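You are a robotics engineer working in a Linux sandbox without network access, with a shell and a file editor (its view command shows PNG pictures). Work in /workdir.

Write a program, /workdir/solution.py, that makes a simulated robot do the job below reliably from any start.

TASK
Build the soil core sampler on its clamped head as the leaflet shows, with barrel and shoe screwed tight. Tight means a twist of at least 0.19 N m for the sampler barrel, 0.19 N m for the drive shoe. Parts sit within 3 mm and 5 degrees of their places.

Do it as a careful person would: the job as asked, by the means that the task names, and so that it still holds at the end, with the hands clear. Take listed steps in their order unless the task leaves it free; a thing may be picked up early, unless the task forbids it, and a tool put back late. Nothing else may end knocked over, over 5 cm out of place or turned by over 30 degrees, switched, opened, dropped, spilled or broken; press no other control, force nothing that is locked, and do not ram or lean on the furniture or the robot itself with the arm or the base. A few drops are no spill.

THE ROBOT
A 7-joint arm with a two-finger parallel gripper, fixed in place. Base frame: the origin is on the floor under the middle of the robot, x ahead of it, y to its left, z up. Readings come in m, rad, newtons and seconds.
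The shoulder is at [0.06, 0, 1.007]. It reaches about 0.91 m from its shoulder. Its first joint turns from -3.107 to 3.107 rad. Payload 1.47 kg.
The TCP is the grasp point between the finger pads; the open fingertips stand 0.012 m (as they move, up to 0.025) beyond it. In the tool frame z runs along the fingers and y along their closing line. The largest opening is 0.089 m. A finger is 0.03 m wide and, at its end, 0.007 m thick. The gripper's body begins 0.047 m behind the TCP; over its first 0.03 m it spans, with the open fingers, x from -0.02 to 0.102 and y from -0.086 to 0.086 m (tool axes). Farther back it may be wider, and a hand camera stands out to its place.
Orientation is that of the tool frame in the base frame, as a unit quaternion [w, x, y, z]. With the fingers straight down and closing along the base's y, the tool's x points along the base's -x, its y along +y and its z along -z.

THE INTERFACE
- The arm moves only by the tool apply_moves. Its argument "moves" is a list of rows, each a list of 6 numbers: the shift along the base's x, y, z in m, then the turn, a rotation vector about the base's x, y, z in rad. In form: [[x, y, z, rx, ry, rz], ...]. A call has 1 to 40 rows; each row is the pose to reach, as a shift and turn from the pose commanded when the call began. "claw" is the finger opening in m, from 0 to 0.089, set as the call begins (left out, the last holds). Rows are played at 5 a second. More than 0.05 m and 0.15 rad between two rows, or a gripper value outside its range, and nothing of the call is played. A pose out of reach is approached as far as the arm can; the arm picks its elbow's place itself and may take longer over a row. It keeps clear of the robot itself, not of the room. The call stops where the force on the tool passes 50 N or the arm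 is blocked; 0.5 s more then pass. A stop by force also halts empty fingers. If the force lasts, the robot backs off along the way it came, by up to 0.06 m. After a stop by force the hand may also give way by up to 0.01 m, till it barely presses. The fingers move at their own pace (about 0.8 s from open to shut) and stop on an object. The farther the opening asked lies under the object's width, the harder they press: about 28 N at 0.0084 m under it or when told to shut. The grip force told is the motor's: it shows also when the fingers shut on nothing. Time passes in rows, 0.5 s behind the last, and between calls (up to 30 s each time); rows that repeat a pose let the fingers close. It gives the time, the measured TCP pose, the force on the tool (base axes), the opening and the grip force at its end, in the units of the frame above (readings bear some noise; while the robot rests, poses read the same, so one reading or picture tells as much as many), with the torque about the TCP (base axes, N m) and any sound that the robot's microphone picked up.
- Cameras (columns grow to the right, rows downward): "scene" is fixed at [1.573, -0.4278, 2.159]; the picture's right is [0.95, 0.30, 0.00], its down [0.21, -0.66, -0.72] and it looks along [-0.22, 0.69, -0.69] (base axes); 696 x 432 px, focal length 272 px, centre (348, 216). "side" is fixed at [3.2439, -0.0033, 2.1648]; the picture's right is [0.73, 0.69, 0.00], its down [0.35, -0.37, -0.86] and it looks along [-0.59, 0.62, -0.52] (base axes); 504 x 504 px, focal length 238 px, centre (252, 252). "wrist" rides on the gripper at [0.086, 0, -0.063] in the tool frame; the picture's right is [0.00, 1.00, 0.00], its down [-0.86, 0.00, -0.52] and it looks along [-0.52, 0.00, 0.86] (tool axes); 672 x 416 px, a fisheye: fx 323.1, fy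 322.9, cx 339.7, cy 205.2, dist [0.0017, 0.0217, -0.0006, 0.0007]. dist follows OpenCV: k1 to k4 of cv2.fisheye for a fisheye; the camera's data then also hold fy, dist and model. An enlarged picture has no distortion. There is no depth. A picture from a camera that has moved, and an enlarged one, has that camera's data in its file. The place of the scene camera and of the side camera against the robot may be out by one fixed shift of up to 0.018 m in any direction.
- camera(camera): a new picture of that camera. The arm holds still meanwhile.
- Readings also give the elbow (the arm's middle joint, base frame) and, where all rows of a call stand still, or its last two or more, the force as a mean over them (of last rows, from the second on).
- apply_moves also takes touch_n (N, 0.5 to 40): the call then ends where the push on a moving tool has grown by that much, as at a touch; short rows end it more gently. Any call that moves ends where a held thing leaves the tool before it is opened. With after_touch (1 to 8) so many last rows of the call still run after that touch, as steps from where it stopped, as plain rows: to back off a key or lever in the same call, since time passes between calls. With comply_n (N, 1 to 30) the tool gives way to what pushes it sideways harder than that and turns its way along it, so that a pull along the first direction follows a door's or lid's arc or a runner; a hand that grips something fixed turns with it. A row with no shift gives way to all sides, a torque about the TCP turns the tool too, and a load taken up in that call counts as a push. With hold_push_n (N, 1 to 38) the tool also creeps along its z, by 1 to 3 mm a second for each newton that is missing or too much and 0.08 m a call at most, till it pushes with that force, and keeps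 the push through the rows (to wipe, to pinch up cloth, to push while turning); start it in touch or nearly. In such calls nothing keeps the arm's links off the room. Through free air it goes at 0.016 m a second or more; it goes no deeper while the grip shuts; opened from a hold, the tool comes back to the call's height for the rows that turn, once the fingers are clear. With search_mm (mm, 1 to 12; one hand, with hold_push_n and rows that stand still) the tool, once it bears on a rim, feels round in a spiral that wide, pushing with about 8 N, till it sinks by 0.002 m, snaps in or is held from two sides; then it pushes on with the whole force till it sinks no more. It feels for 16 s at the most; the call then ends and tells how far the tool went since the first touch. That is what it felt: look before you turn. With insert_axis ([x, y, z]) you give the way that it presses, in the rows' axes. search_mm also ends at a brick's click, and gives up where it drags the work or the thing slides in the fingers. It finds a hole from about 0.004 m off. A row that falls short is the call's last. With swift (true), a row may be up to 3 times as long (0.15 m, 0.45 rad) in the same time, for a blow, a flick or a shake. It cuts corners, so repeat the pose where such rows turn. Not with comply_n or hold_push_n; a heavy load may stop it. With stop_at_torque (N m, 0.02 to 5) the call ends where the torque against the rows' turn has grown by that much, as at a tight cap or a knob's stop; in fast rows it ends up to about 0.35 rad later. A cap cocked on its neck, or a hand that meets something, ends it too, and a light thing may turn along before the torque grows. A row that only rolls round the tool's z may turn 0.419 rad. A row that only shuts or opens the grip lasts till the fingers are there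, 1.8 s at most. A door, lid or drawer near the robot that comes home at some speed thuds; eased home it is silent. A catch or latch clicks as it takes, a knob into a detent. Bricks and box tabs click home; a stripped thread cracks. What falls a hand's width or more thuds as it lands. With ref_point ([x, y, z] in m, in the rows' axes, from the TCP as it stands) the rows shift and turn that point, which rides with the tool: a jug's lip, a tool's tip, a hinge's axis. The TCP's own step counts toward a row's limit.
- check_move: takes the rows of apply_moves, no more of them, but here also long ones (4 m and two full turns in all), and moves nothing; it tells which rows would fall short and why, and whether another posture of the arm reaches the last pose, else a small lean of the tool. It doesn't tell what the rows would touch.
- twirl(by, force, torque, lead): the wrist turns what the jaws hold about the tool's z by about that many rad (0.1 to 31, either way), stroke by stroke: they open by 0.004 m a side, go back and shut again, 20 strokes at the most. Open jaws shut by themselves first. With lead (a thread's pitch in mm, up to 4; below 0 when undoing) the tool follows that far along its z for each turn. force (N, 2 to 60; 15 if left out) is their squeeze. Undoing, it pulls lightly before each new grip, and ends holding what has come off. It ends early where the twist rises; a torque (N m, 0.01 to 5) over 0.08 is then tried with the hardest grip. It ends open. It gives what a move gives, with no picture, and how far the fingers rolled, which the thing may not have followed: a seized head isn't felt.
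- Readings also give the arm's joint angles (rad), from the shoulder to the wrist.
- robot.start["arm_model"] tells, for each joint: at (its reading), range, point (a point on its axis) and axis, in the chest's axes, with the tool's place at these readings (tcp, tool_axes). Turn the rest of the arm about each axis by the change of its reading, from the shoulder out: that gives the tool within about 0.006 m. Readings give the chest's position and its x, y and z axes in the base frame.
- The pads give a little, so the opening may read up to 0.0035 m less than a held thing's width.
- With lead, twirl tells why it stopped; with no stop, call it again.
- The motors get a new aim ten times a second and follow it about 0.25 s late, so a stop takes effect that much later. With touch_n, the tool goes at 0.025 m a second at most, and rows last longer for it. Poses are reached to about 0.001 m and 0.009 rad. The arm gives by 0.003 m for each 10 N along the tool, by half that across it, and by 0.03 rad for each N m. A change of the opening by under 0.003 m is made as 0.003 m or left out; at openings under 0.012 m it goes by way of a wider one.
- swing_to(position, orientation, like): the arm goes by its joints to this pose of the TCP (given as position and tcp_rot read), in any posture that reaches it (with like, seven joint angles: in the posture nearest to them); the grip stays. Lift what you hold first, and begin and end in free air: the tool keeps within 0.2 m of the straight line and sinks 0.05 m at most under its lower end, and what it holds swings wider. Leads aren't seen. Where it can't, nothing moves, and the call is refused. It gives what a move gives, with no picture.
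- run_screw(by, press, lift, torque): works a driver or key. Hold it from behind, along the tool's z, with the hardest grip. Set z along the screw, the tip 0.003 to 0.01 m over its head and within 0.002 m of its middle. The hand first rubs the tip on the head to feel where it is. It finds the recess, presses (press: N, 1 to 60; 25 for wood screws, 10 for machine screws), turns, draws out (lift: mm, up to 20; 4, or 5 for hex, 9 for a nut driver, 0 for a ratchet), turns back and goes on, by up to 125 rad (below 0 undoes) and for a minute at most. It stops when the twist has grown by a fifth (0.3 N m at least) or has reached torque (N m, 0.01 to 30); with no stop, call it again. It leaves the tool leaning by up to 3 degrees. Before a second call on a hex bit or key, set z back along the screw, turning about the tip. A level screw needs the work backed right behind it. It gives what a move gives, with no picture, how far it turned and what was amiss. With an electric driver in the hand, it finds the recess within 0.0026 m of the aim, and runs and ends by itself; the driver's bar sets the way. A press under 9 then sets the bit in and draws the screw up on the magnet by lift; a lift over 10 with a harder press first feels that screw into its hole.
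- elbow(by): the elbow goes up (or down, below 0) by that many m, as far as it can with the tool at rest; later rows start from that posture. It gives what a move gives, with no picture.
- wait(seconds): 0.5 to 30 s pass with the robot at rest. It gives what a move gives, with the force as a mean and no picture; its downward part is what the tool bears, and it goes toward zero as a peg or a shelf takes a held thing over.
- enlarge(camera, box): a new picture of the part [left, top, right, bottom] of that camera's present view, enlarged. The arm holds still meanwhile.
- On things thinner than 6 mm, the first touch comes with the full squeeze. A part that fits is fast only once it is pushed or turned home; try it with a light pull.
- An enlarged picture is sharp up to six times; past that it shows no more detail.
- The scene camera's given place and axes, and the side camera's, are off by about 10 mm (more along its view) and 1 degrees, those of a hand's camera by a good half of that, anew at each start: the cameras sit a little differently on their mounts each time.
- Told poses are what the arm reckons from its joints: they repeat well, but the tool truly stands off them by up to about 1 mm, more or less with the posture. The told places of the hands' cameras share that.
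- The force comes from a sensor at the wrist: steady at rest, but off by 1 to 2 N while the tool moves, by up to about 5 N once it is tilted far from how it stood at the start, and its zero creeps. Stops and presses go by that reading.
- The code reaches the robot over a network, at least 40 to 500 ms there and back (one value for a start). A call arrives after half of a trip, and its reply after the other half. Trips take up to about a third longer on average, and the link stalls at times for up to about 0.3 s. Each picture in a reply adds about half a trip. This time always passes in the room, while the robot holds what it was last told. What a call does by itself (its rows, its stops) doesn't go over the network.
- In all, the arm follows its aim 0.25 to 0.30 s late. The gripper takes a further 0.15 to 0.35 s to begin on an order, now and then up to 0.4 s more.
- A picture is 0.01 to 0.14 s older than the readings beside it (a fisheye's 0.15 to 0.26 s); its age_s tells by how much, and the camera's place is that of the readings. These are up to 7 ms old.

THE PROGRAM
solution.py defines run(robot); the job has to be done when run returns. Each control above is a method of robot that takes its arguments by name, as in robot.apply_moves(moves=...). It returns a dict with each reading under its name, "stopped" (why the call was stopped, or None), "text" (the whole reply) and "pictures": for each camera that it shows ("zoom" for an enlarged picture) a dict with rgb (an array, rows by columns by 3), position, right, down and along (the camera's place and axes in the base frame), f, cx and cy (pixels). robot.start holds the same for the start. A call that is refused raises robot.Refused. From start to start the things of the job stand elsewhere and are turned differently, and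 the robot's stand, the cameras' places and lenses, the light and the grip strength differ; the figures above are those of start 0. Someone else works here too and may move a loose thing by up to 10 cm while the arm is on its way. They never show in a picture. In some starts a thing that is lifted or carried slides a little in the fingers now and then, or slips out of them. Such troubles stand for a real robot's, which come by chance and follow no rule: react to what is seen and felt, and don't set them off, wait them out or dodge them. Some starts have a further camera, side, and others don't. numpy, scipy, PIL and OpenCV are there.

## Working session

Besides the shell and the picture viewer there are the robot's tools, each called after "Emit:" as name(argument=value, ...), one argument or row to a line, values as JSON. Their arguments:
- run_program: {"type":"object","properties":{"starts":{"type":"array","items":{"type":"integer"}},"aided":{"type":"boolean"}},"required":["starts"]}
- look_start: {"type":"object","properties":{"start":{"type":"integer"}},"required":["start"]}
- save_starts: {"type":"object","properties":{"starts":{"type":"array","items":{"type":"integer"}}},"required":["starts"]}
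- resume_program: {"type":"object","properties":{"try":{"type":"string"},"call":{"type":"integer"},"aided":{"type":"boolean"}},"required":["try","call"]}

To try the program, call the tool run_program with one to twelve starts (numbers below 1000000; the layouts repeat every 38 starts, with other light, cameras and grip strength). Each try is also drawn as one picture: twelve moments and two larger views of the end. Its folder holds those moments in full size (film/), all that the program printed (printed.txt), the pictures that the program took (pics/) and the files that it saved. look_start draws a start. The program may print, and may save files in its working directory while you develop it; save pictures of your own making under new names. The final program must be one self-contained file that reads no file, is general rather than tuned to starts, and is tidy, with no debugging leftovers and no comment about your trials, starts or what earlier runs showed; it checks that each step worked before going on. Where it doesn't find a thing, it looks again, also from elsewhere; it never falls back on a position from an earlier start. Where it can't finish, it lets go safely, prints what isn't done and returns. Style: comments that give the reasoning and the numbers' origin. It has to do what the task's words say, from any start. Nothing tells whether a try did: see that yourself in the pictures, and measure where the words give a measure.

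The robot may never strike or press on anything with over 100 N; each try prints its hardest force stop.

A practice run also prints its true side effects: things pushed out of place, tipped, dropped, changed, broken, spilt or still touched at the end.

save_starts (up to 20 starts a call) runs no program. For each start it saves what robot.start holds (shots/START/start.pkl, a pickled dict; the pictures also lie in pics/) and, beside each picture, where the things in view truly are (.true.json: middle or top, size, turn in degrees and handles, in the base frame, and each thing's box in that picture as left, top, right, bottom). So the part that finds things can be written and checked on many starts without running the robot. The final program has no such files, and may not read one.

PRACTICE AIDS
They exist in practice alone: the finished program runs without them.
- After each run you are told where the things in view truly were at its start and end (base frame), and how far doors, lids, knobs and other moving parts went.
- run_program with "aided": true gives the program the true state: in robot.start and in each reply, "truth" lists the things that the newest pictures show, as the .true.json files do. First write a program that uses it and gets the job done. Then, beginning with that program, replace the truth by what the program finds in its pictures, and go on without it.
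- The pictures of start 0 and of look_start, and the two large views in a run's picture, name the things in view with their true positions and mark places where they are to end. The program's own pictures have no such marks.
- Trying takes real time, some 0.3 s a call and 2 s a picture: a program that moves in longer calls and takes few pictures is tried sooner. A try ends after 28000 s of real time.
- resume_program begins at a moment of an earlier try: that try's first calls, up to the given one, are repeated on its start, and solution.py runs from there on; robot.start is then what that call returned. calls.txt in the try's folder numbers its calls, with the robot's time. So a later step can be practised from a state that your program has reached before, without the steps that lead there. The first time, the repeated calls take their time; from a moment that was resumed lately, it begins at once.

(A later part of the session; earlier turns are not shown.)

Emit:
run_program(
  starts=[39,43,41,44,45,48,49,50,51,54,55,57],
  aided=true,
)

```text
start 39: the program ran to its end; ended at 539 s after 271 calls; force stops 0; side effects: none; picture: runs/018_start39/film.png
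truly, at the start (base frame, m): ejector piston middle [0.619, 0.224, 0.752], turned 3.0 degrees; core liner middle [0.501, 0.3, 0.78], turned -12.0 degrees; core catcher middle [0.491, 0.384, 0.748], turned 179.0 degrees; sampler barrel middle [0.446, 0.197, 0.763], turned 169.0 degrees; drive shoe middle [0.742, 0.038, 0.759], turned -100.0 degrees
truly, at the end (base frame, m): core catcher middle [0.555, 0.195, 0.863], turned 164.0 degrees; sampler barrel middle [0.555, 0.195, 0.822], turned -150.0 degrees; drive shoe middle [0.555, 0.195, 0.871], turned -65.0 degrees; leaflet middle [0.776, 0.392, 0.873], turned -58.0 degrees
[78] ejector piston: in place
[116] core liner: in place
[174] sampler barrel: in place
[214] core catcher: in place
[269] drive shoe: in place
t=538.7 calls=271 pics=79 cpu=28

start 43: the program ran to its end; ended at 634 s after 294 calls; force stops 0; side effects: none; picture: runs/018_start43/film.png
truly, at the start (base frame, m): ejector piston middle [0.5, 0.243, 0.752], turned -176.0 degrees; core liner middle [0.301, 0.412, 0.78], turned 89.0 degrees; core catcher middle [0.523, 0.378, 0.748], turned -117.0 degrees; sampler barrel middle [0.603, 0.103, 0.763], turned 110.0 degrees; drive shoe middle [0.591, 0.438, 0.759], turned -53.0 degrees
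truly, at the end (base frame, m): core liner middle [0.52, 0.301, 0.822], turned 60.0 degrees; core catcher middle [0.52, 0.301, 0.863], turned -132.0 degrees; sampler barrel middle [0.52, 0.301, 0.822], turned 123.0 degrees; drive shoe middle [0.52, 0.301, 0.871], turned -40.0 degrees
[75] ejector piston: in place
[110] core liner: in place
[136] sampler barrel: it can't be made out in the fingers
[201] sampler barrel: in place
[240] core catcher: in place
[292] drive shoe: in place
t=634.0 calls=294 pics=91 cpu=63

start 41: the program ran to its end; ended at 490 s after 252 calls; force stops 0; side effects: none; picture: runs/018_start41/film.png
truly, at the start (base frame, m): ejector piston middle [0.629, 0.225, 0.752], turned -40.0 degrees; core liner middle [0.501, 0.184, 0.78], turned 67.0 degrees; core catcher middle [0.484, 0.251, 0.748], turned -21.0 degrees; sampler barrel middle [0.648, 0.291, 0.763], turned 130.0 degrees; drive shoe middle [0.518, 0.417, 0.759], turned -28.0 degrees; leaflet middle [0.794, 0.497, 0.873], turned -64.0 degrees
truly, at the end (base frame, m): ejector piston middle [0.52, 0.301, 0.794], turned -26.0 degrees; core liner middle [0.52, 0.301, 0.822], turned 83.0 degrees; core catcher middle [0.52, 0.3, 0.863], turned 38.0 degrees; sampler barrel middle [0.52, 0.301, 0.822], turned -147.0 degrees; drive shoe middle [0.52, 0.301, 0.871], turned -42.0 degrees
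[74] ejector piston: in place
[113] core liner: in place
[166] sampler barrel: in place
[202] core catcher: in place
[250] drive shoe: in place
t=490.5 calls=252 pics=77 cpu=29

start 44: the program ran to its end; ended at 733 s after 369 calls; force stops 0; side effects: none; picture: runs/018_start44/film.png
truly, at the start (base frame, m): ejector piston middle [0.431, 0.316, 0.752], turned -17.0 degrees; core liner middle [0.48, 0.392, 0.78], turned -27.0 degrees; core catcher middle [0.503, 0.194, 0.748], turned 119.0 degrees; sampler barrel middle [0.699, 0.134, 0.763], turned -113.0 degrees; drive shoe middle [0.626, 0.194, 0.759], turned -136.0 degrees
truly, at the end (base frame, m): core liner middle [0.555, 0.265, 0.822], turned -41.0 degrees; core catcher middle [0.555, 0.266, 0.863], turned 119.0 degrees; sampler barrel middle [0.555, 0.265, 0.822], turned -178.0 degrees; drive shoe middle [0.555, 0.265, 0.871], turned -121.0 degrees
[60] ejector piston: it isn't where it was
[86] ejector piston: it has left the fingers
[120] ejector piston: there is no room to set it down
[170] ejector piston: in place
[209] core liner: in place
[232] sampler barrel: it has left the fingers
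[286] sampler barrel: in place
[321] core catcher: in place
[367] drive shoe: in place
t=733.0 calls=369 pics=116 cpu=82

start 45: the program ran to its end; ended at 607 s after 260 calls; force stops 0; side effects: none; picture: runs/018_start45/film.png
truly, at the start (base frame, m): ejector piston middle [0.489, 0.464, 0.752], turned 44.0 degrees; core liner middle [0.448, 0.426, 0.78], turned -2.0 degrees; core catcher middle [0.339, 0.427, 0.748], turned 120.0 degrees; sampler barrel middle [0.65, 0.245, 0.763], turned 41.0 degrees; drive shoe middle [0.622, 0.432, 0.759], turned -155.0 degrees
truly, at the end (base frame, m): ejector piston middle [0.555, 0.336, 0.794], turned 28.0 degrees; core liner middle [0.555, 0.336, 0.822], turned -18.0 degrees; core catcher middle [0.555, 0.336, 0.863], turned 90.0 degrees; sampler barrel middle [0.555, 0.336, 0.822], turned -60.0 degrees; drive shoe middle [0.555, 0.336, 0.871], turned -155.0 degrees
[72] ejector piston: in place
[111] core liner: in place
[163] sampler barrel: in place
[210] core catcher: in place
[258] drive shoe: in place
t=606.4 calls=260 pics=77 cpu=26

start 48: the program ran to its end; ended at 1218 s after 624 calls; force stops 0; side effects: corer shoe on the floor; picture: runs/018_start48/film.png
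truly, at the start (base frame, m): ejector piston middle [0.572, 0.315, 0.752], turned 88.0 degrees; core liner middle [0.628, 0.469, 0.78], turned 146.0 degrees; core catcher middle [0.523, 0.358, 0.748], turned 160.0 degrees; sampler barrel middle [0.655, 0.255, 0.763], turned 62.0 degrees; drive shoe middle [0.519, 0.5, 0.759], turned -38.0 degrees
truly, at the end (base frame, m): core liner middle [0.555, 0.407, 0.822], turned 146.0 degrees; core catcher middle [0.556, 0.407, 0.863], turned -155.0 degrees; sampler barrel middle [0.555, 0.407, 0.822], turned -75.0 degrees; drive shoe middle [-0.262, 1.425, 0.019], turned -126.0 degrees
[81] ejector piston: in place
[114] core liner: in place
[144] sampler barrel: it has left the fingers
[203] sampler barrel: in place
[241] core catcher: in place
[263] drive shoe: it has left the fingers
[304] drive shoe: the fingers can't get at it
[344] drive shoe: the fingers can't get at it
[384] drive shoe: the fingers can't get at it
[424] drive shoe: the fingers can't get at it
[463] drive shoe: the fingers can't get at it
[503] drive shoe: the fingers can't get at it
[543] drive shoe: the fingers can't get at it
[581] drive shoe: the fingers can't get at it
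[621] drive shoe: the fingers can't get at it
[624] Not done: drive shoe
t=1218.1 calls=624 pics=220 cpu=280

start 49: the program ran to its end; ended at 581 s after 290 calls; force stops 0; side effects: none; picture: runs/018_start49/film.png
truly, at the start (base frame, m): ejector piston middle [0.425, 0.188, 0.752], turned -123.0 degrees; core liner middle [0.313, 0.301, 0.78], turned 48.0 degrees; core catcher middle [0.551, 0.324, 0.748], turned -94.0 degrees; sampler barrel middle [0.528, 0.187, 0.763], turned 74.0 degrees; drive shoe middle [0.431, 0.365, 0.759], turned -30.0 degrees
truly, at the end (base frame, m): core liner middle [0.484, 0.265, 0.822], turned 34.0 degrees; core catcher middle [0.485, 0.265, 0.863], turned -79.0 degrees; sampler barrel middle [0.484, 0.265, 0.822], turned -75.0 degrees; drive shoe middle [0.484, 0.265, 0.871], turned -41.0 degrees
[83] ejector piston: in place
[124] core liner: in place
[181] sampler barrel: in place
[198] core catcher: it isn't where it was
[239] core catcher: in place
[288] drive shoe: in place
t=580.6 calls=290 pics=86 cpu=34

start 50: the program ran to its end; ended at 552 s after 273 calls; force stops 0; side effects: none; picture: runs/018_start50/film.png
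truly, at the start (base frame, m): ejector piston middle [0.529, 0.381, 0.752], turned 172.0 degrees; core liner middle [0.643, 0.342, 0.78], turned 44.0 degrees; core catcher middle [0.473, 0.283, 0.748], turned -136.0 degrees; sampler barrel middle [0.569, 0.217, 0.763], turned -80.0 degrees; drive shoe middle [0.71, 0.283, 0.759], turned -30.0 degrees
truly, at the end (base frame, m): core liner middle [0.591, 0.301, 0.822], turned 43.0 degrees; core catcher middle [0.591, 0.301, 0.863], turned -137.0 degrees; sampler barrel middle [0.59, 0.301, 0.822], turned -144.0 degrees; drive shoe middle [0.59, 0.301, 0.871], turned -9.0 degrees
[74] ejector piston: in place
[119] core liner: in place
[185] sampler barrel: in place
[221] core catcher: in place
[271] drive shoe: in place
t=551.9 calls=273 pics=78 cpu=32

start 51: the program ran to its end; ended at 490 s after 257 calls; force stops 0; side effects: none; picture: runs/018_start51/film.png
truly, at the start (base frame, m): ejector piston middle [0.66, 0.293, 0.752], turned 15.0 degrees; core liner middle [0.505, 0.396, 0.78], turned -75.0 degrees; core catcher middle [0.519, 0.205, 0.748], turned 158.0 degrees; sampler barrel middle [0.64, 0.176, 0.763], turned 35.0 degrees; drive shoe middle [0.754, 0.125, 0.759], turned -96.0 degrees
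truly, at the end (base frame, m): core liner middle [0.555, 0.265, 0.822], turned -89.0 degrees; core catcher middle [0.556, 0.266, 0.863], turned -143.0 degrees; sampler barrel middle [0.555, 0.265, 0.822], turned -148.0 degrees; drive shoe middle [0.555, 0.265, 0.871], turned -52.0 degrees
[80] ejector piston: in place
[115] core liner: in place
[169] sampler barrel: in place
[204] core catcher: in place
[255] drive shoe: in place
t=490.4 calls=257 pics=83 cpu=28

start 54: the program ran to its end; ended at 538 s after 271 calls; force stops 0; side effects: none; picture: runs/018_start54/film.png
truly, at the start (base frame, m): ejector piston middle [0.52, 0.302, 0.752], turned -99.0 degrees; core liner middle [0.597, 0.369, 0.78], turned -110.0 degrees; core catcher middle [0.632, 0.275, 0.748], turned -28.0 degrees; sampler barrel middle [0.776, 0.09, 0.763], turned 111.0 degrees; drive shoe middle [0.573, 0.126, 0.759], turned 106.0 degrees
truly, at the end (base frame, m): core liner middle [0.591, 0.23, 0.822], turned -125.0 degrees; core catcher middle [0.591, 0.23, 0.863], turned -28.0 degrees; sampler barrel middle [0.59, 0.23, 0.822], turned -151.0 degrees; drive shoe middle [0.59, 0.23, 0.871], turned 107.0 degrees
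[78] ejector piston: in place
[120] core liner: in place
[180] sampler barrel: in place
[219] core catcher: in place
[269] drive shoe: in place
t=538.1 calls=271 pics=77 cpu=39

start 55: the program ran to its end; ended at 558 s after 257 calls; force stops 0; side effects: none; picture: runs/018_start55/film.png
truly, at the start (base frame, m): ejector piston middle [0.61, 0.441, 0.752], turned -141.0 degrees; core liner middle [0.49, 0.263, 0.78], turned -67.0 degrees; core catcher middle [0.684, 0.265, 0.748], turned -162.0 degrees; sampler barrel middle [0.494, 0.384, 0.763], turned -127.0 degrees; drive shoe middle [0.674, 0.367, 0.759], turned 132.0 degrees
truly, at the end (base frame, m): core liner middle [0.555, 0.336, 0.822], turned -67.0 degrees; core catcher middle [0.556, 0.336, 0.863], turned -148.0 degrees; sampler barrel middle [0.555, 0.336, 0.822], turned 135.0 degrees; drive shoe middle [0.555, 0.336, 0.871], turned 129.0 degrees
[78] ejector piston: in place
[117] core liner: in place
[168] sampler barrel: in place
[205] core catcher: in place
[255] drive shoe: in place
t=558.2 calls=257 pics=77 cpu=33

start 57: the program ran to its end; ended at 572 s after 280 calls; force stops 0; side effects: none; picture: runs/018_start57/film.png
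truly, at the start (base frame, m): ejector piston middle [0.358, 0.421, 0.752], turned -36.0 degrees; core liner middle [0.526, 0.366, 0.78], turned -92.0 degrees; core catcher middle [0.489, 0.415, 0.748], turned -109.0 degrees; sampler barrel middle [0.349, 0.323, 0.763], turned -91.0 degrees; drive shoe middle [0.591, 0.204, 0.759], turned -101.0 degrees
truly, at the end (base frame, m): core liner middle [0.485, 0.265, 0.822], turned -91.0 degrees; core catcher middle [0.485, 0.266, 0.863], turned -129.0 degrees; sampler barrel middle [0.484, 0.265, 0.822], turned -147.0 degrees; drive shoe middle [0.484, 0.265, 0.871], turned -85.0 degrees
[74] ejector piston: in place
[111] core liner: in place
[168] sampler barrel: in place
[189] core catcher: it has left the fingers
[226] core catcher: in place
[278] drive shoe: in place
t=571.7 calls=280 pics=84 cpu=28
```

```bash
cd /workdir && ls && ls runs | tail -20 && wc -l src/*.py
```

```text
__pycache__
dev
pics
runs
shots
solution.py
src
start0
017_start43
017_start47
017_start52
017_start53
017_start56
017_start66
017_start67
017_start8
018_start39
018_start41
018_start43
018_start44
018_start45
018_start48
018_start49
018_start50
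018_start51
018_start54
018_start55
018_start57
   75 src/a_head.py
   98 src/b_shape.py
  164 src/c_view.py
   53 src/d_parts.py
  106 src/e_hand.py
  114 src/f_arm.py
  153 src/g_scene.py
  108 src/h_find.py
  191 src/i_plan.py
  222 src/j_bench.py
  263 src/k_job.py
 1547 total
```

```bash
cd /workdir && cat src/a_head.py src/b_shape.py src/c_view.py src/d_parts.py
```

```text
"""Build the soil core sampler on its clamped head, in the leaflet's order."""
import functools
from contextlib import suppress
from itertools import islice

import cv2
import numpy as np
from scipy.ndimage import maximum_filter1d
from scipy.optimize import least_squares
from scipy.spatial.transform import Rotation

MM = 0.001
UP = np.array([0.0, 0.0, 1.0])
TABLE = 0.740


def unit(v):
    return v / np.linalg.norm(v)


def turn(rotvec):
    return Rotation.from_rotvec(rotvec).as_matrix()


def rotvec_of(matrix):
    return Rotation.from_matrix(matrix).as_rotvec()


def level(azimuth):
    """The level unit vector at this azimuth."""
    return np.array([np.cos(azimuth), np.sin(azimuth), 0.0])


def azimuth_of(v):
    return np.arctan2(v[1], v[0])


def angle_between(a, b):
    return np.arctan2(np.linalg.norm(np.cross(a, b)), a @ b)


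def across(axis):
    """Two unit vectors square to the axis and to each other."""
    u = unit(np.cross(axis, UP if abs(axis[2]) < 0.7 else level(0.0)))
    return u, np.cross(axis, u)


def grid(*spans):
    """All combinations of the values in the spans, one per row."""
    return np.stack(np.meshgrid(*spans, indexing="ij"), -1).reshape(-1, len(spans))


def span(half, step):
    """Values from -half to half, zero among them."""
    n = int(np.ceil(half / step - 1e-9))
    return np.arange(-n, n + 1) * step


def opened(mask, size):
    """The mask without what is thinner than size."""
    kernel = cv2.getStructuringElement(cv2.MORPH_ELLIPSE, (size, size))
    return cv2.morphologyEx(np.uint8(mask), cv2.MORPH_OPEN, kernel) > 0


def grown(mask, by):
    return cv2.dilate(np.uint8(mask), cv2.getStructuringElement(cv2.MORPH_ELLIPSE, (2 * by + 1,) * 2)) > 0


def hull_of(mask):
    hull = np.zeros(mask.shape, np.uint8)
    if mask.any():
        cv2.fillConvexPoly(hull, cv2.convexHull(cv2.findNonZero(np.uint8(mask))), 1)
    return hull > 0


class Pose:
    """Where a turned part is: its middle, and its axis from foot to top."""

    def __init__(self, middle, axis=UP):
        self.middle = np.array(middle, float)
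        self.axis = unit(np.array(axis, float))

    def at(self, height):
        return self.middle + height * self.axis

    def moved(self, shift, rotvec=(0.0, 0.0, 0.0)):
        return Pose(self.middle + shift, turn(rotvec) @ self.axis)

    def into(self, p, R):
        """This pose in the axes of the frame (p, R)."""
        return Pose(R.T @ (self.middle - p), R.T @ self.axis)

    def out_of(self, p, R):
        return Pose(p + R @ self.middle, R @ self.axis)


class Shape:
    """A turned part, given by its cross-section.

    The outline runs up the outside and down the inside as (radius, height) in
    mm. A corner that shows as a sharp ring in a picture has a third entry, the
    weight of that ring in a fit.
    """

    CELL = 0.2 * MM

    def __init__(self, outline):
        corners = np.array([c[:2] for c in outline], float) * MM
        self.radius, self.height = corners.max(0)
        self.half = self.height / 2
        self.corners = corners - [0.0, self.half]
        self.rings = [(i, c[2]) for i, c in enumerate(outline) if len(c) > 2]
        # Row i is the outward normal, as (radial, axial), of the face from corner i to the next.
        self.normals = (np.roll(corners, -1, 0) - corners)[:, ::-1] * [1, -1]
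        solid = np.zeros((int(self.height / self.CELL) + 3, int(self.radius / self.CELL) + 3), np.uint8)
        cv2.fillPoly(solid, [np.round(corners / self.CELL + [0, 1]).astype(np.int32)], 1)
        self.distance = self.CELL * cv2.distanceTransform(1 - solid, cv2.DIST_L2, 5)
        # Its own edges are hidden by a core 0.4 mm leaner, so that a line of sight may graze it.
        self.core = cv2.erode(solid, np.ones((5, 5), np.uint8)).astype(bool)

    def cells(self, pose, points):
        """The nearest cell of the cross-section for each point, and how far beyond the cells it lies."""
        local = points - pose.middle
        z = local @ pose.axis
        r = np.sqrt(np.maximum(np.einsum("...i,...i", local, local) - z ** 2, 0.0))
        row, col = (z + self.half) / self.CELL + 1, r / self.CELL
        near = np.clip(row, 0, self.core.shape[0] - 1), np.minimum(col, self.core.shape[1] - 1)
        return tuple((i + 0.5).astype(int) for i in near), self.CELL * np.hypot(row - near[0], col - near[1])

    def blocks(self, pose, points, eye):
        """Which of the points this part hides from the eye."""
        rays = eye - points
        rays /= np.linalg.norm(rays, axis=1)[:, None]
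        nearest = np.einsum("ij,ij->i", pose.middle - points, rays)
        reach = np.hypot(self.radius, self.half)
        steps = np.maximum(nearest[:, None] + span(reach, 0.9 * MM), 0.5 * MM)
        return self.core[self.cells(pose, points[:, None] + steps[..., None] * rays[:, None])[0]].any(1)

    def edges(self, pose, eye, spacing=2 * MM):
        """Points, tangents and weights along the rings and flanks seen from the eye."""
        sight = eye - pose.middle
        high = sight @ pose.axis
        side = sight - high * pose.axis + 1e-6 * across(pose.axis)[0]
        u = unit(side)
        v = np.cross(pose.axis, u)
        points, tangents, weights = [], [], []
        for i, weight in self.rings:
            r, z = self.corners[i]
            t = np.linspace(0, 2 * np.pi, max(16, int(2 * np.pi * r / spacing)), endpoint=False)
            # A ring shows only where one of the two faces that meet in it is turned to the eye.
            to_eye = np.c_[np.linalg.norm(side) * np.cos(t) - r, np.full(len(t), high - z)]
            t = t[(to_eye @ self.normals[[i - 1, i]].T > 0).any(1), None]
            points.append(pose.at(z) + r * (np.cos(t) * u + np.sin(t) * v))
            tangents.append(np.cos(t) * v - np.sin(t) * u)
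            weights.append(np.full(len(t), weight))
        for (r0, z0), (r1, z1) in zip(self.corners, self.corners[1:]):
            if z1 - z0 < 4 * MM or min(r0, r1) < 3 * MM:
                continue
            # A flank lies where the wall's normal is square to the line of sight.
            cos = (r0 + (r1 - r0) / (z1 - z0) * (high - z0)) / np.linalg.norm(side)
            if abs(cos) < 0.95:
                t = np.linspace(0.1, 0.9, max(3, int((z1 - z0) / spacing)))[:, None]
                for sin in np.sqrt(1 - cos ** 2) * np.array([1, -1]):
                    out = cos * u + sin * v
                    run = (r1 - r0) * out + (z1 - z0) * pose.axis
                    points.append(pose.at(z0) + r0 * out + t * run)
                    tangents.append(np.tile(unit(run), (len(t), 1)))
                    weights.append(np.ones(len(t)))
        points, tangents, weights = (np.concatenate(x) for x in (points, tangents, weights))
        seen = ~self.blocks(pose, points, eye)
        return points[seen], tangents[seen], weights[seen]


# Shares of an outline that lie on edges. A wrong guess gets up to about half.
SURE = 0.6  # the part is there
PLAIN = 0.8  # and no better fit need be looked for


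class View:
    """An enlarged picture (a pinhole view) with the camera's corrected pose."""

    def __init__(self, picture, mount=np.zeros(6)):
        self.rgb = np.asarray(picture["rgb"], np.float32)
        self.f = picture["f"]
        self.centre = np.array([picture["cx"], picture["cy"]])
        self.told_eye = np.array(picture["position"], float)
        axes = np.array([picture["right"], picture["down"], picture["along"]], float).T
        self.told_axes = Rotation.from_matrix(axes).as_matrix()
        self.hidden = np.zeros(self.rgb.shape[:2], np.uint8)  # pixels to leave out
        self.covers = []  # solids that may stand in the way
        self.slopes = {}
        self.set_mount(mount)

    def set_mount(self, mount):
        """Apply the mount's error: a shift and a turn in the camera's own axes."""
        self.eye = self.told_eye + self.told_axes @ mount[:3]
        self.axes = self.told_axes @ turn(mount[3:])

    def project(self, points):
        local = (points - self.eye) @ self.axes
        return self.centre + self.f * local[..., :2] / np.maximum(local[..., 2:], 1e-3)

    def onto(self, pixels, height):
        """Where the pixels' lines of sight meet the level plane at this height."""
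        flat = (np.asarray(pixels, float) - self.centre) / self.f
        rays = np.concatenate([flat, np.ones_like(flat[..., :1])], -1) @ self.axes.T
        return self.eye + rays * (height - self.eye[2]) / np.minimum(rays[..., 2:], -1e-3)

    def inside(self, pixels, border=3):
        size = np.array(self.rgb.shape[1::-1])
        return ((pixels >= border) & (pixels < size - border)).all(-1)

    def silhouette(self, corners):
        """The mask of what the convex body with these corners covers."""
        mask = np.zeros(self.hidden.shape, np.uint8)
        corners = corners[(corners - self.eye) @ self.axes[:, 2] > 0.01]
        if len(corners) > 2:
            pixels = np.round(np.clip(self.project(corners), -2e4, 2e4)).astype(np.int32)
            cv2.fillConvexPoly(mask, cv2.convexHull(pixels), 1)
        return mask

    def hide(self, corners):
        self.hidden |= self.silhouette(corners)

    def shows(self, points):
        pixels = self.project(points)
        return self.inside(pixels) & (self.sample(self.hidden, pixels) == 0)

    def pixel_size(self, point):
        return ((point - self.eye) @ self.axes[:, 2]) / self.f

    @staticmethod
    def sample(image, pixels):
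        flat = pixels.reshape(-1, pixels.shape[-2], 2).astype(np.float32)
        values = cv2.remap(image, flat, None, cv2.INTER_LINEAR)
        return values.reshape(pixels.shape[:-1] + image.shape[2:])

    def edge_at(self, pixels, normals, blur):
        """The squared colour step across the normals, and how edge-like it is (0 to 1)."""
        if blur not in self.slopes:
            # The root evens out the contrast of black and of bright parts.
            image = cv2.GaussianBlur(np.sqrt((self.rgb + 4) / 255), (0, 0), blur)
            dx, dy = (cv2.Sobel(image, cv2.CV_32F, *d) * (blur / 8) for d in ((1, 0), (0, 1)))
            tensor = np.dstack([(dx * dx).sum(2), (dx * dy).sum(2), (dy * dy).sum(2)])
            grain = np.median(tensor[::4, ::4, 0] + tensor[::4, ::4, 2])
            self.slopes[blur] = tensor, 0.012 ** 2 + 2 * grain
        tensor, floor = self.slopes[blur]
        t = self.sample(tensor, pixels)
        nx, ny = normals[..., 0], normals[..., 1]
        step = np.maximum(t[..., 0] * nx * nx + 2 * t[..., 1] * nx * ny + t[..., 2] * ny * ny, 0.0)
        along = np.maximum(t[..., 0] + t[..., 2] - step, 0.0)
        return step, step / (step + 6 * along + floor)

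    def outline(self, shape, pose, spacing=2 * MM):
        """The part's edges as they should show: points, pixels, normals and weights."""
        points, tangents, weights = shape.edges(pose, self.eye, spacing)
        pixels = self.project(points)
        keep = self.shows(points)
        sights = points[:, None] + np.linspace(0.01, 0.6, 60)[:, None] * (self.eye - points)[:, None]
        for cover in self.covers:
            keep &= cover.gap(sights).min(1) > 0.1 * MM
        run = self.project(points + 0.1 * MM * tangents) - pixels
        normals = run[:, ::-1] * [1, -1] / (np.linalg.norm(run, axis=1)[:, None] + 1e-9)
        return points[keep], pixels[keep], normals[keep], weights[keep]

    def search(self, shape, poses, shifts, step):
        """Try each pose with all shifts (step apart). Returns distinct (pose, score) pairs, the best first."""
        found = [(poses[0], 0.0)]
        for pose in poses:
            points, _, normals, weights = self.outline(shape, pose, 3 * MM)
            if len(points) < 20:
                continue
            blur = float(np.clip(np.round(0.3 * step / np.median(self.pixel_size(points))), 1, 8))
            _, edgy = self.edge_at(self.project(points + shifts[:, None]), normals, blur)
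            scores = edgy @ weights / weights.sum()
            for _ in range(3):
                best = shifts[scores.argmax()]
                found.append((pose.moved(best), scores.max()))
                scores[np.linalg.norm(shifts - best, axis=1) < 1.5 * step] = 0.0
        return sorted(found, key=lambda one: -one[1])

    def locate(self, shape, poses, shifts, step, free, tries=5):
        """Search, then fit. Chamfers and grooves lie side by side, so more than the best find is tried."""
        best = (poses[0], 0.0)
        for pose, _ in self.search(shape, poses, shifts, step)[:tries]:
            best = max(best, self.fit(shape, pose, free), key=lambda fit: fit[1])
            if best[1] > PLAIN or best[1] < 0.15:
                break
        return best

    def match(self, pixels, normals, reach):
        """For each point, the offset (px) to the edge within reach and the trust in it."""
        offsets = span(reach + 1, 0.5)
        step, edgy = self.edge_at(pixels[:, None] + offsets[:, None] * normals[:, None], normals[:, None], 1.0)
        step = np.sqrt(step)
        peak = (step[:, 1:-1] >= step[:, :-2]) & (step[:, 1:-1] > step[:, 2:])
        merit = peak * np.sqrt(step[:, 1:-1]) * edgy[:, 1:-1] * np.exp(-(offsets[1:-1] / reach) ** 2)
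        rows, i = np.arange(len(pixels)), merit.argmax(1) + 1
        left, top, right = step[rows, i - 1], step[rows, i], step[rows, i + 1]
        between = np.clip(0.5 * (right - left) / (2 * top - left - right + 1e-9), -0.5, 0.5)
        return offsets[i] + 0.5 * between, edgy[rows, i] * (merit.max(1) > 0)

    def fit(self, shape, pose, free, reach=1.0 * MM):
        """Pull the pose onto the picture's edges.

        Each row of free is one way the part may move (a shift and a turn), as
        long as it is likely to have moved. Returns the pose and its support:
        the share of the outline that lies on an edge.
        """
        free, moved, support = np.array(free, float), np.zeros(len(free)), 0.0
        pixel = self.pixel_size(pose.middle)
        for share in (1.0, 1.0, 0.7, 0.5, 0.4, 0.3, 0.3):
            window = max(2.0, share * reach / pixel)
            points, pixels, normals, weights = self.outline(shape, pose)
            if len(points) < 20:
                return pose, 0.0
            offsets, trust = self.match(pixels, normals, window)
            ways = free[:, None, :3] + np.cross(free[:, None, 3:], points - pose.middle)
            slope = ((self.project(points + 0.01 * ways) - pixels) * normals).sum(-1).T / 0.01
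            change = np.zeros(len(free))
            for _ in range(4):
                miss = offsets - slope @ change
                # Neighbouring points err alike, so ten of them count as one.
                w = 0.1 * weights * trust / (1 + (miss / (0.35 * window)) ** 2)
                change = np.linalg.solve(slope.T * w @ slope + np.eye(len(free)), slope.T * w @ offsets - moved)
            moved += change
            pose = pose.moved(*np.split(change @ free, 2))
            near = np.abs(offsets - slope @ change) < max(1.2, 0.3 * MM / pixel)
            support = (weights * near * (trust > 0.4)).sum() / weights.sum()
        return pose, support


def ways(shifts=(), turns=()):
    """Rows for View.fit from shift vectors and turn vectors."""
    return [np.r_[s, 0, 0, 0] for s in shifts] + [np.r_[0, 0, 0, t] for t in turns]


class Part:
    """One part of the sampler. Lengths are given in mm, heights above the table.

    entry: where its foot meets what it goes on. rest: where it comes to stand
    when pushed on. seat: where it ends, lower than rest if it is screwed.
    grips: where the fingers take it, as (height on the part, depth of the
    fingertips beyond that point).
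    """

    def __init__(self, name, colour, entry, rest, seat, grips, outline, slopes=(90, 0, -90)):
        self.name, self.colour, self.shape = name, colour, Shape(outline)
        self.entry, self.rest, self.seat = TABLE + np.array([entry, rest, seat]) * MM
        self.screwed = seat < rest
        # A pushed part that has gone on by 5 mm stays when let go, and can be pressed home after.
        self.stays = self.rest if self.screwed else max(self.rest, self.entry - 5 * MM)
        self.grips = np.array(grips) * MM
        self.slopes = np.radians(slopes)  # of its axis when it lies on the table, the usual one first
        self.width = 2 * self.shape.radius
        self.opening = self.width + 14 * MM


# The cross-sections were measured in close pictures. The head's starts on the clamp's block.
HEAD = Shape([(0, 0), (22.5, 0), (22.5, 11, 0.5), (21.5, 12, 0.5), (19, 12), (19, 22), (18.8, 23, 0.5),
              (18, 24, 1), (16.1, 24, 1), (15.3, 23.2, 0.5), (15.3, 12), (4, 12), (4, 27.5, 0.7),
              (3, 28.5, 1), (0, 28.5)])
RIM = 24 * MM - HEAD.half
PLATE = np.array([54.5, 34.0, 8.0]) * MM  # half length, half width and height
BLOCK = np.array([29.0, 29.0, 30.0]) * MM
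BOLT = np.array([46.0, 23.0, 13.0]) * MM

# In the leaflet's order. The grips leave free what has to go into the part below.
PISTON = Part("ejector piston", "red", 58.5, 42, 42, [(19, 5), (12, 5), (6, 5)],
              [(4, 0, 3), (11.8, 0, 0.7), (12.4, 0.6, 1), (12.4, 17, 0.5), (12.4, 22, 1), (10.4, 24, 1), (0, 24),
               (0, 17), (4, 17)])
LINER = Part("core liner", "white", 66, 42, 42, [(62, 12), (50, 7), (20, 7)],
             [(12.7, 0.8, 1), (13.45, 0, 0.7), (14.3, 0, 0.7), (15, 0.8, 1), (15, 79.2, 1), (14.3, 80, 0.7),
              (13.45, 80, 0.7), (12.7, 79.2, 1)], slopes=(90, 0))
BARREL = Part("sampler barrel", "dark", 122, 48, 42, [(42, 12), (42, 8), (54, 10), (30, 10)],
              [(19.45, 0.8, 1), (20.3, 0, 0.5), (22.7, 0, 0.7), (23.5, 0.8, 0.7), (23.55, 11.3, 0.7), (22.7, 12),
               (23.5, 12.8, 0.7), (23.45, 40), (23.85, 40), (23.85, 65), (23.45, 65), (23.5, 69.15, 0.7),
               (22.7, 70, 0.5), (18.2, 70), (18.8, 70.65, 0.7), (19.1, 71.5), (19.1, 78.4), (18.8, 79.15, 0.5),
               (18, 80, 0.7), (16.3, 80, 0.7), (15.5, 79.1, 1), (15.5, 70.7, 0.7), (15.5, 12), (19.45, 12)],
              slopes=(0, 90, -90))
CATCHER = Part("core catcher", "orange", 122, 115, 115, [(12, 3.3), (12.5, 2), (11.5, 5), (9, 3.3)],
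               [(10.1, 0), (11.7, 0), (12.5, 0.8, 1), (12.5, 7.1), (15.05, 7.2, 1), (15.05, 14.65, 1),
                (14.25, 15.5, 1), (10.95, 15.5, 1), (10.15, 14.65, 1)], slopes=(90, 0, 20, -90))
SHOE = Part("drive shoe", "dark", 131, 118, 112, [(12, 7), (14, 4), (11, 11)],
            [(19.45, 0.8, 1), (20.3, 0, 0.5), (22.9, 0, 0.7), (23.7, 0.6, 0.7), (23.9, 2), (23.9, 17),
             (23.8, 19.7, 0.7), (23.55, 20.6, 0.7), (13.7, 38, 1), (12.2, 38, 1), (11.5, 37, 1), (11.5, 25),
             (19.45, 12)], slopes=(90, 0, -27, -90))
PARTS = [PISTON, LINER, BARREL, CATCHER, SHOE]
```

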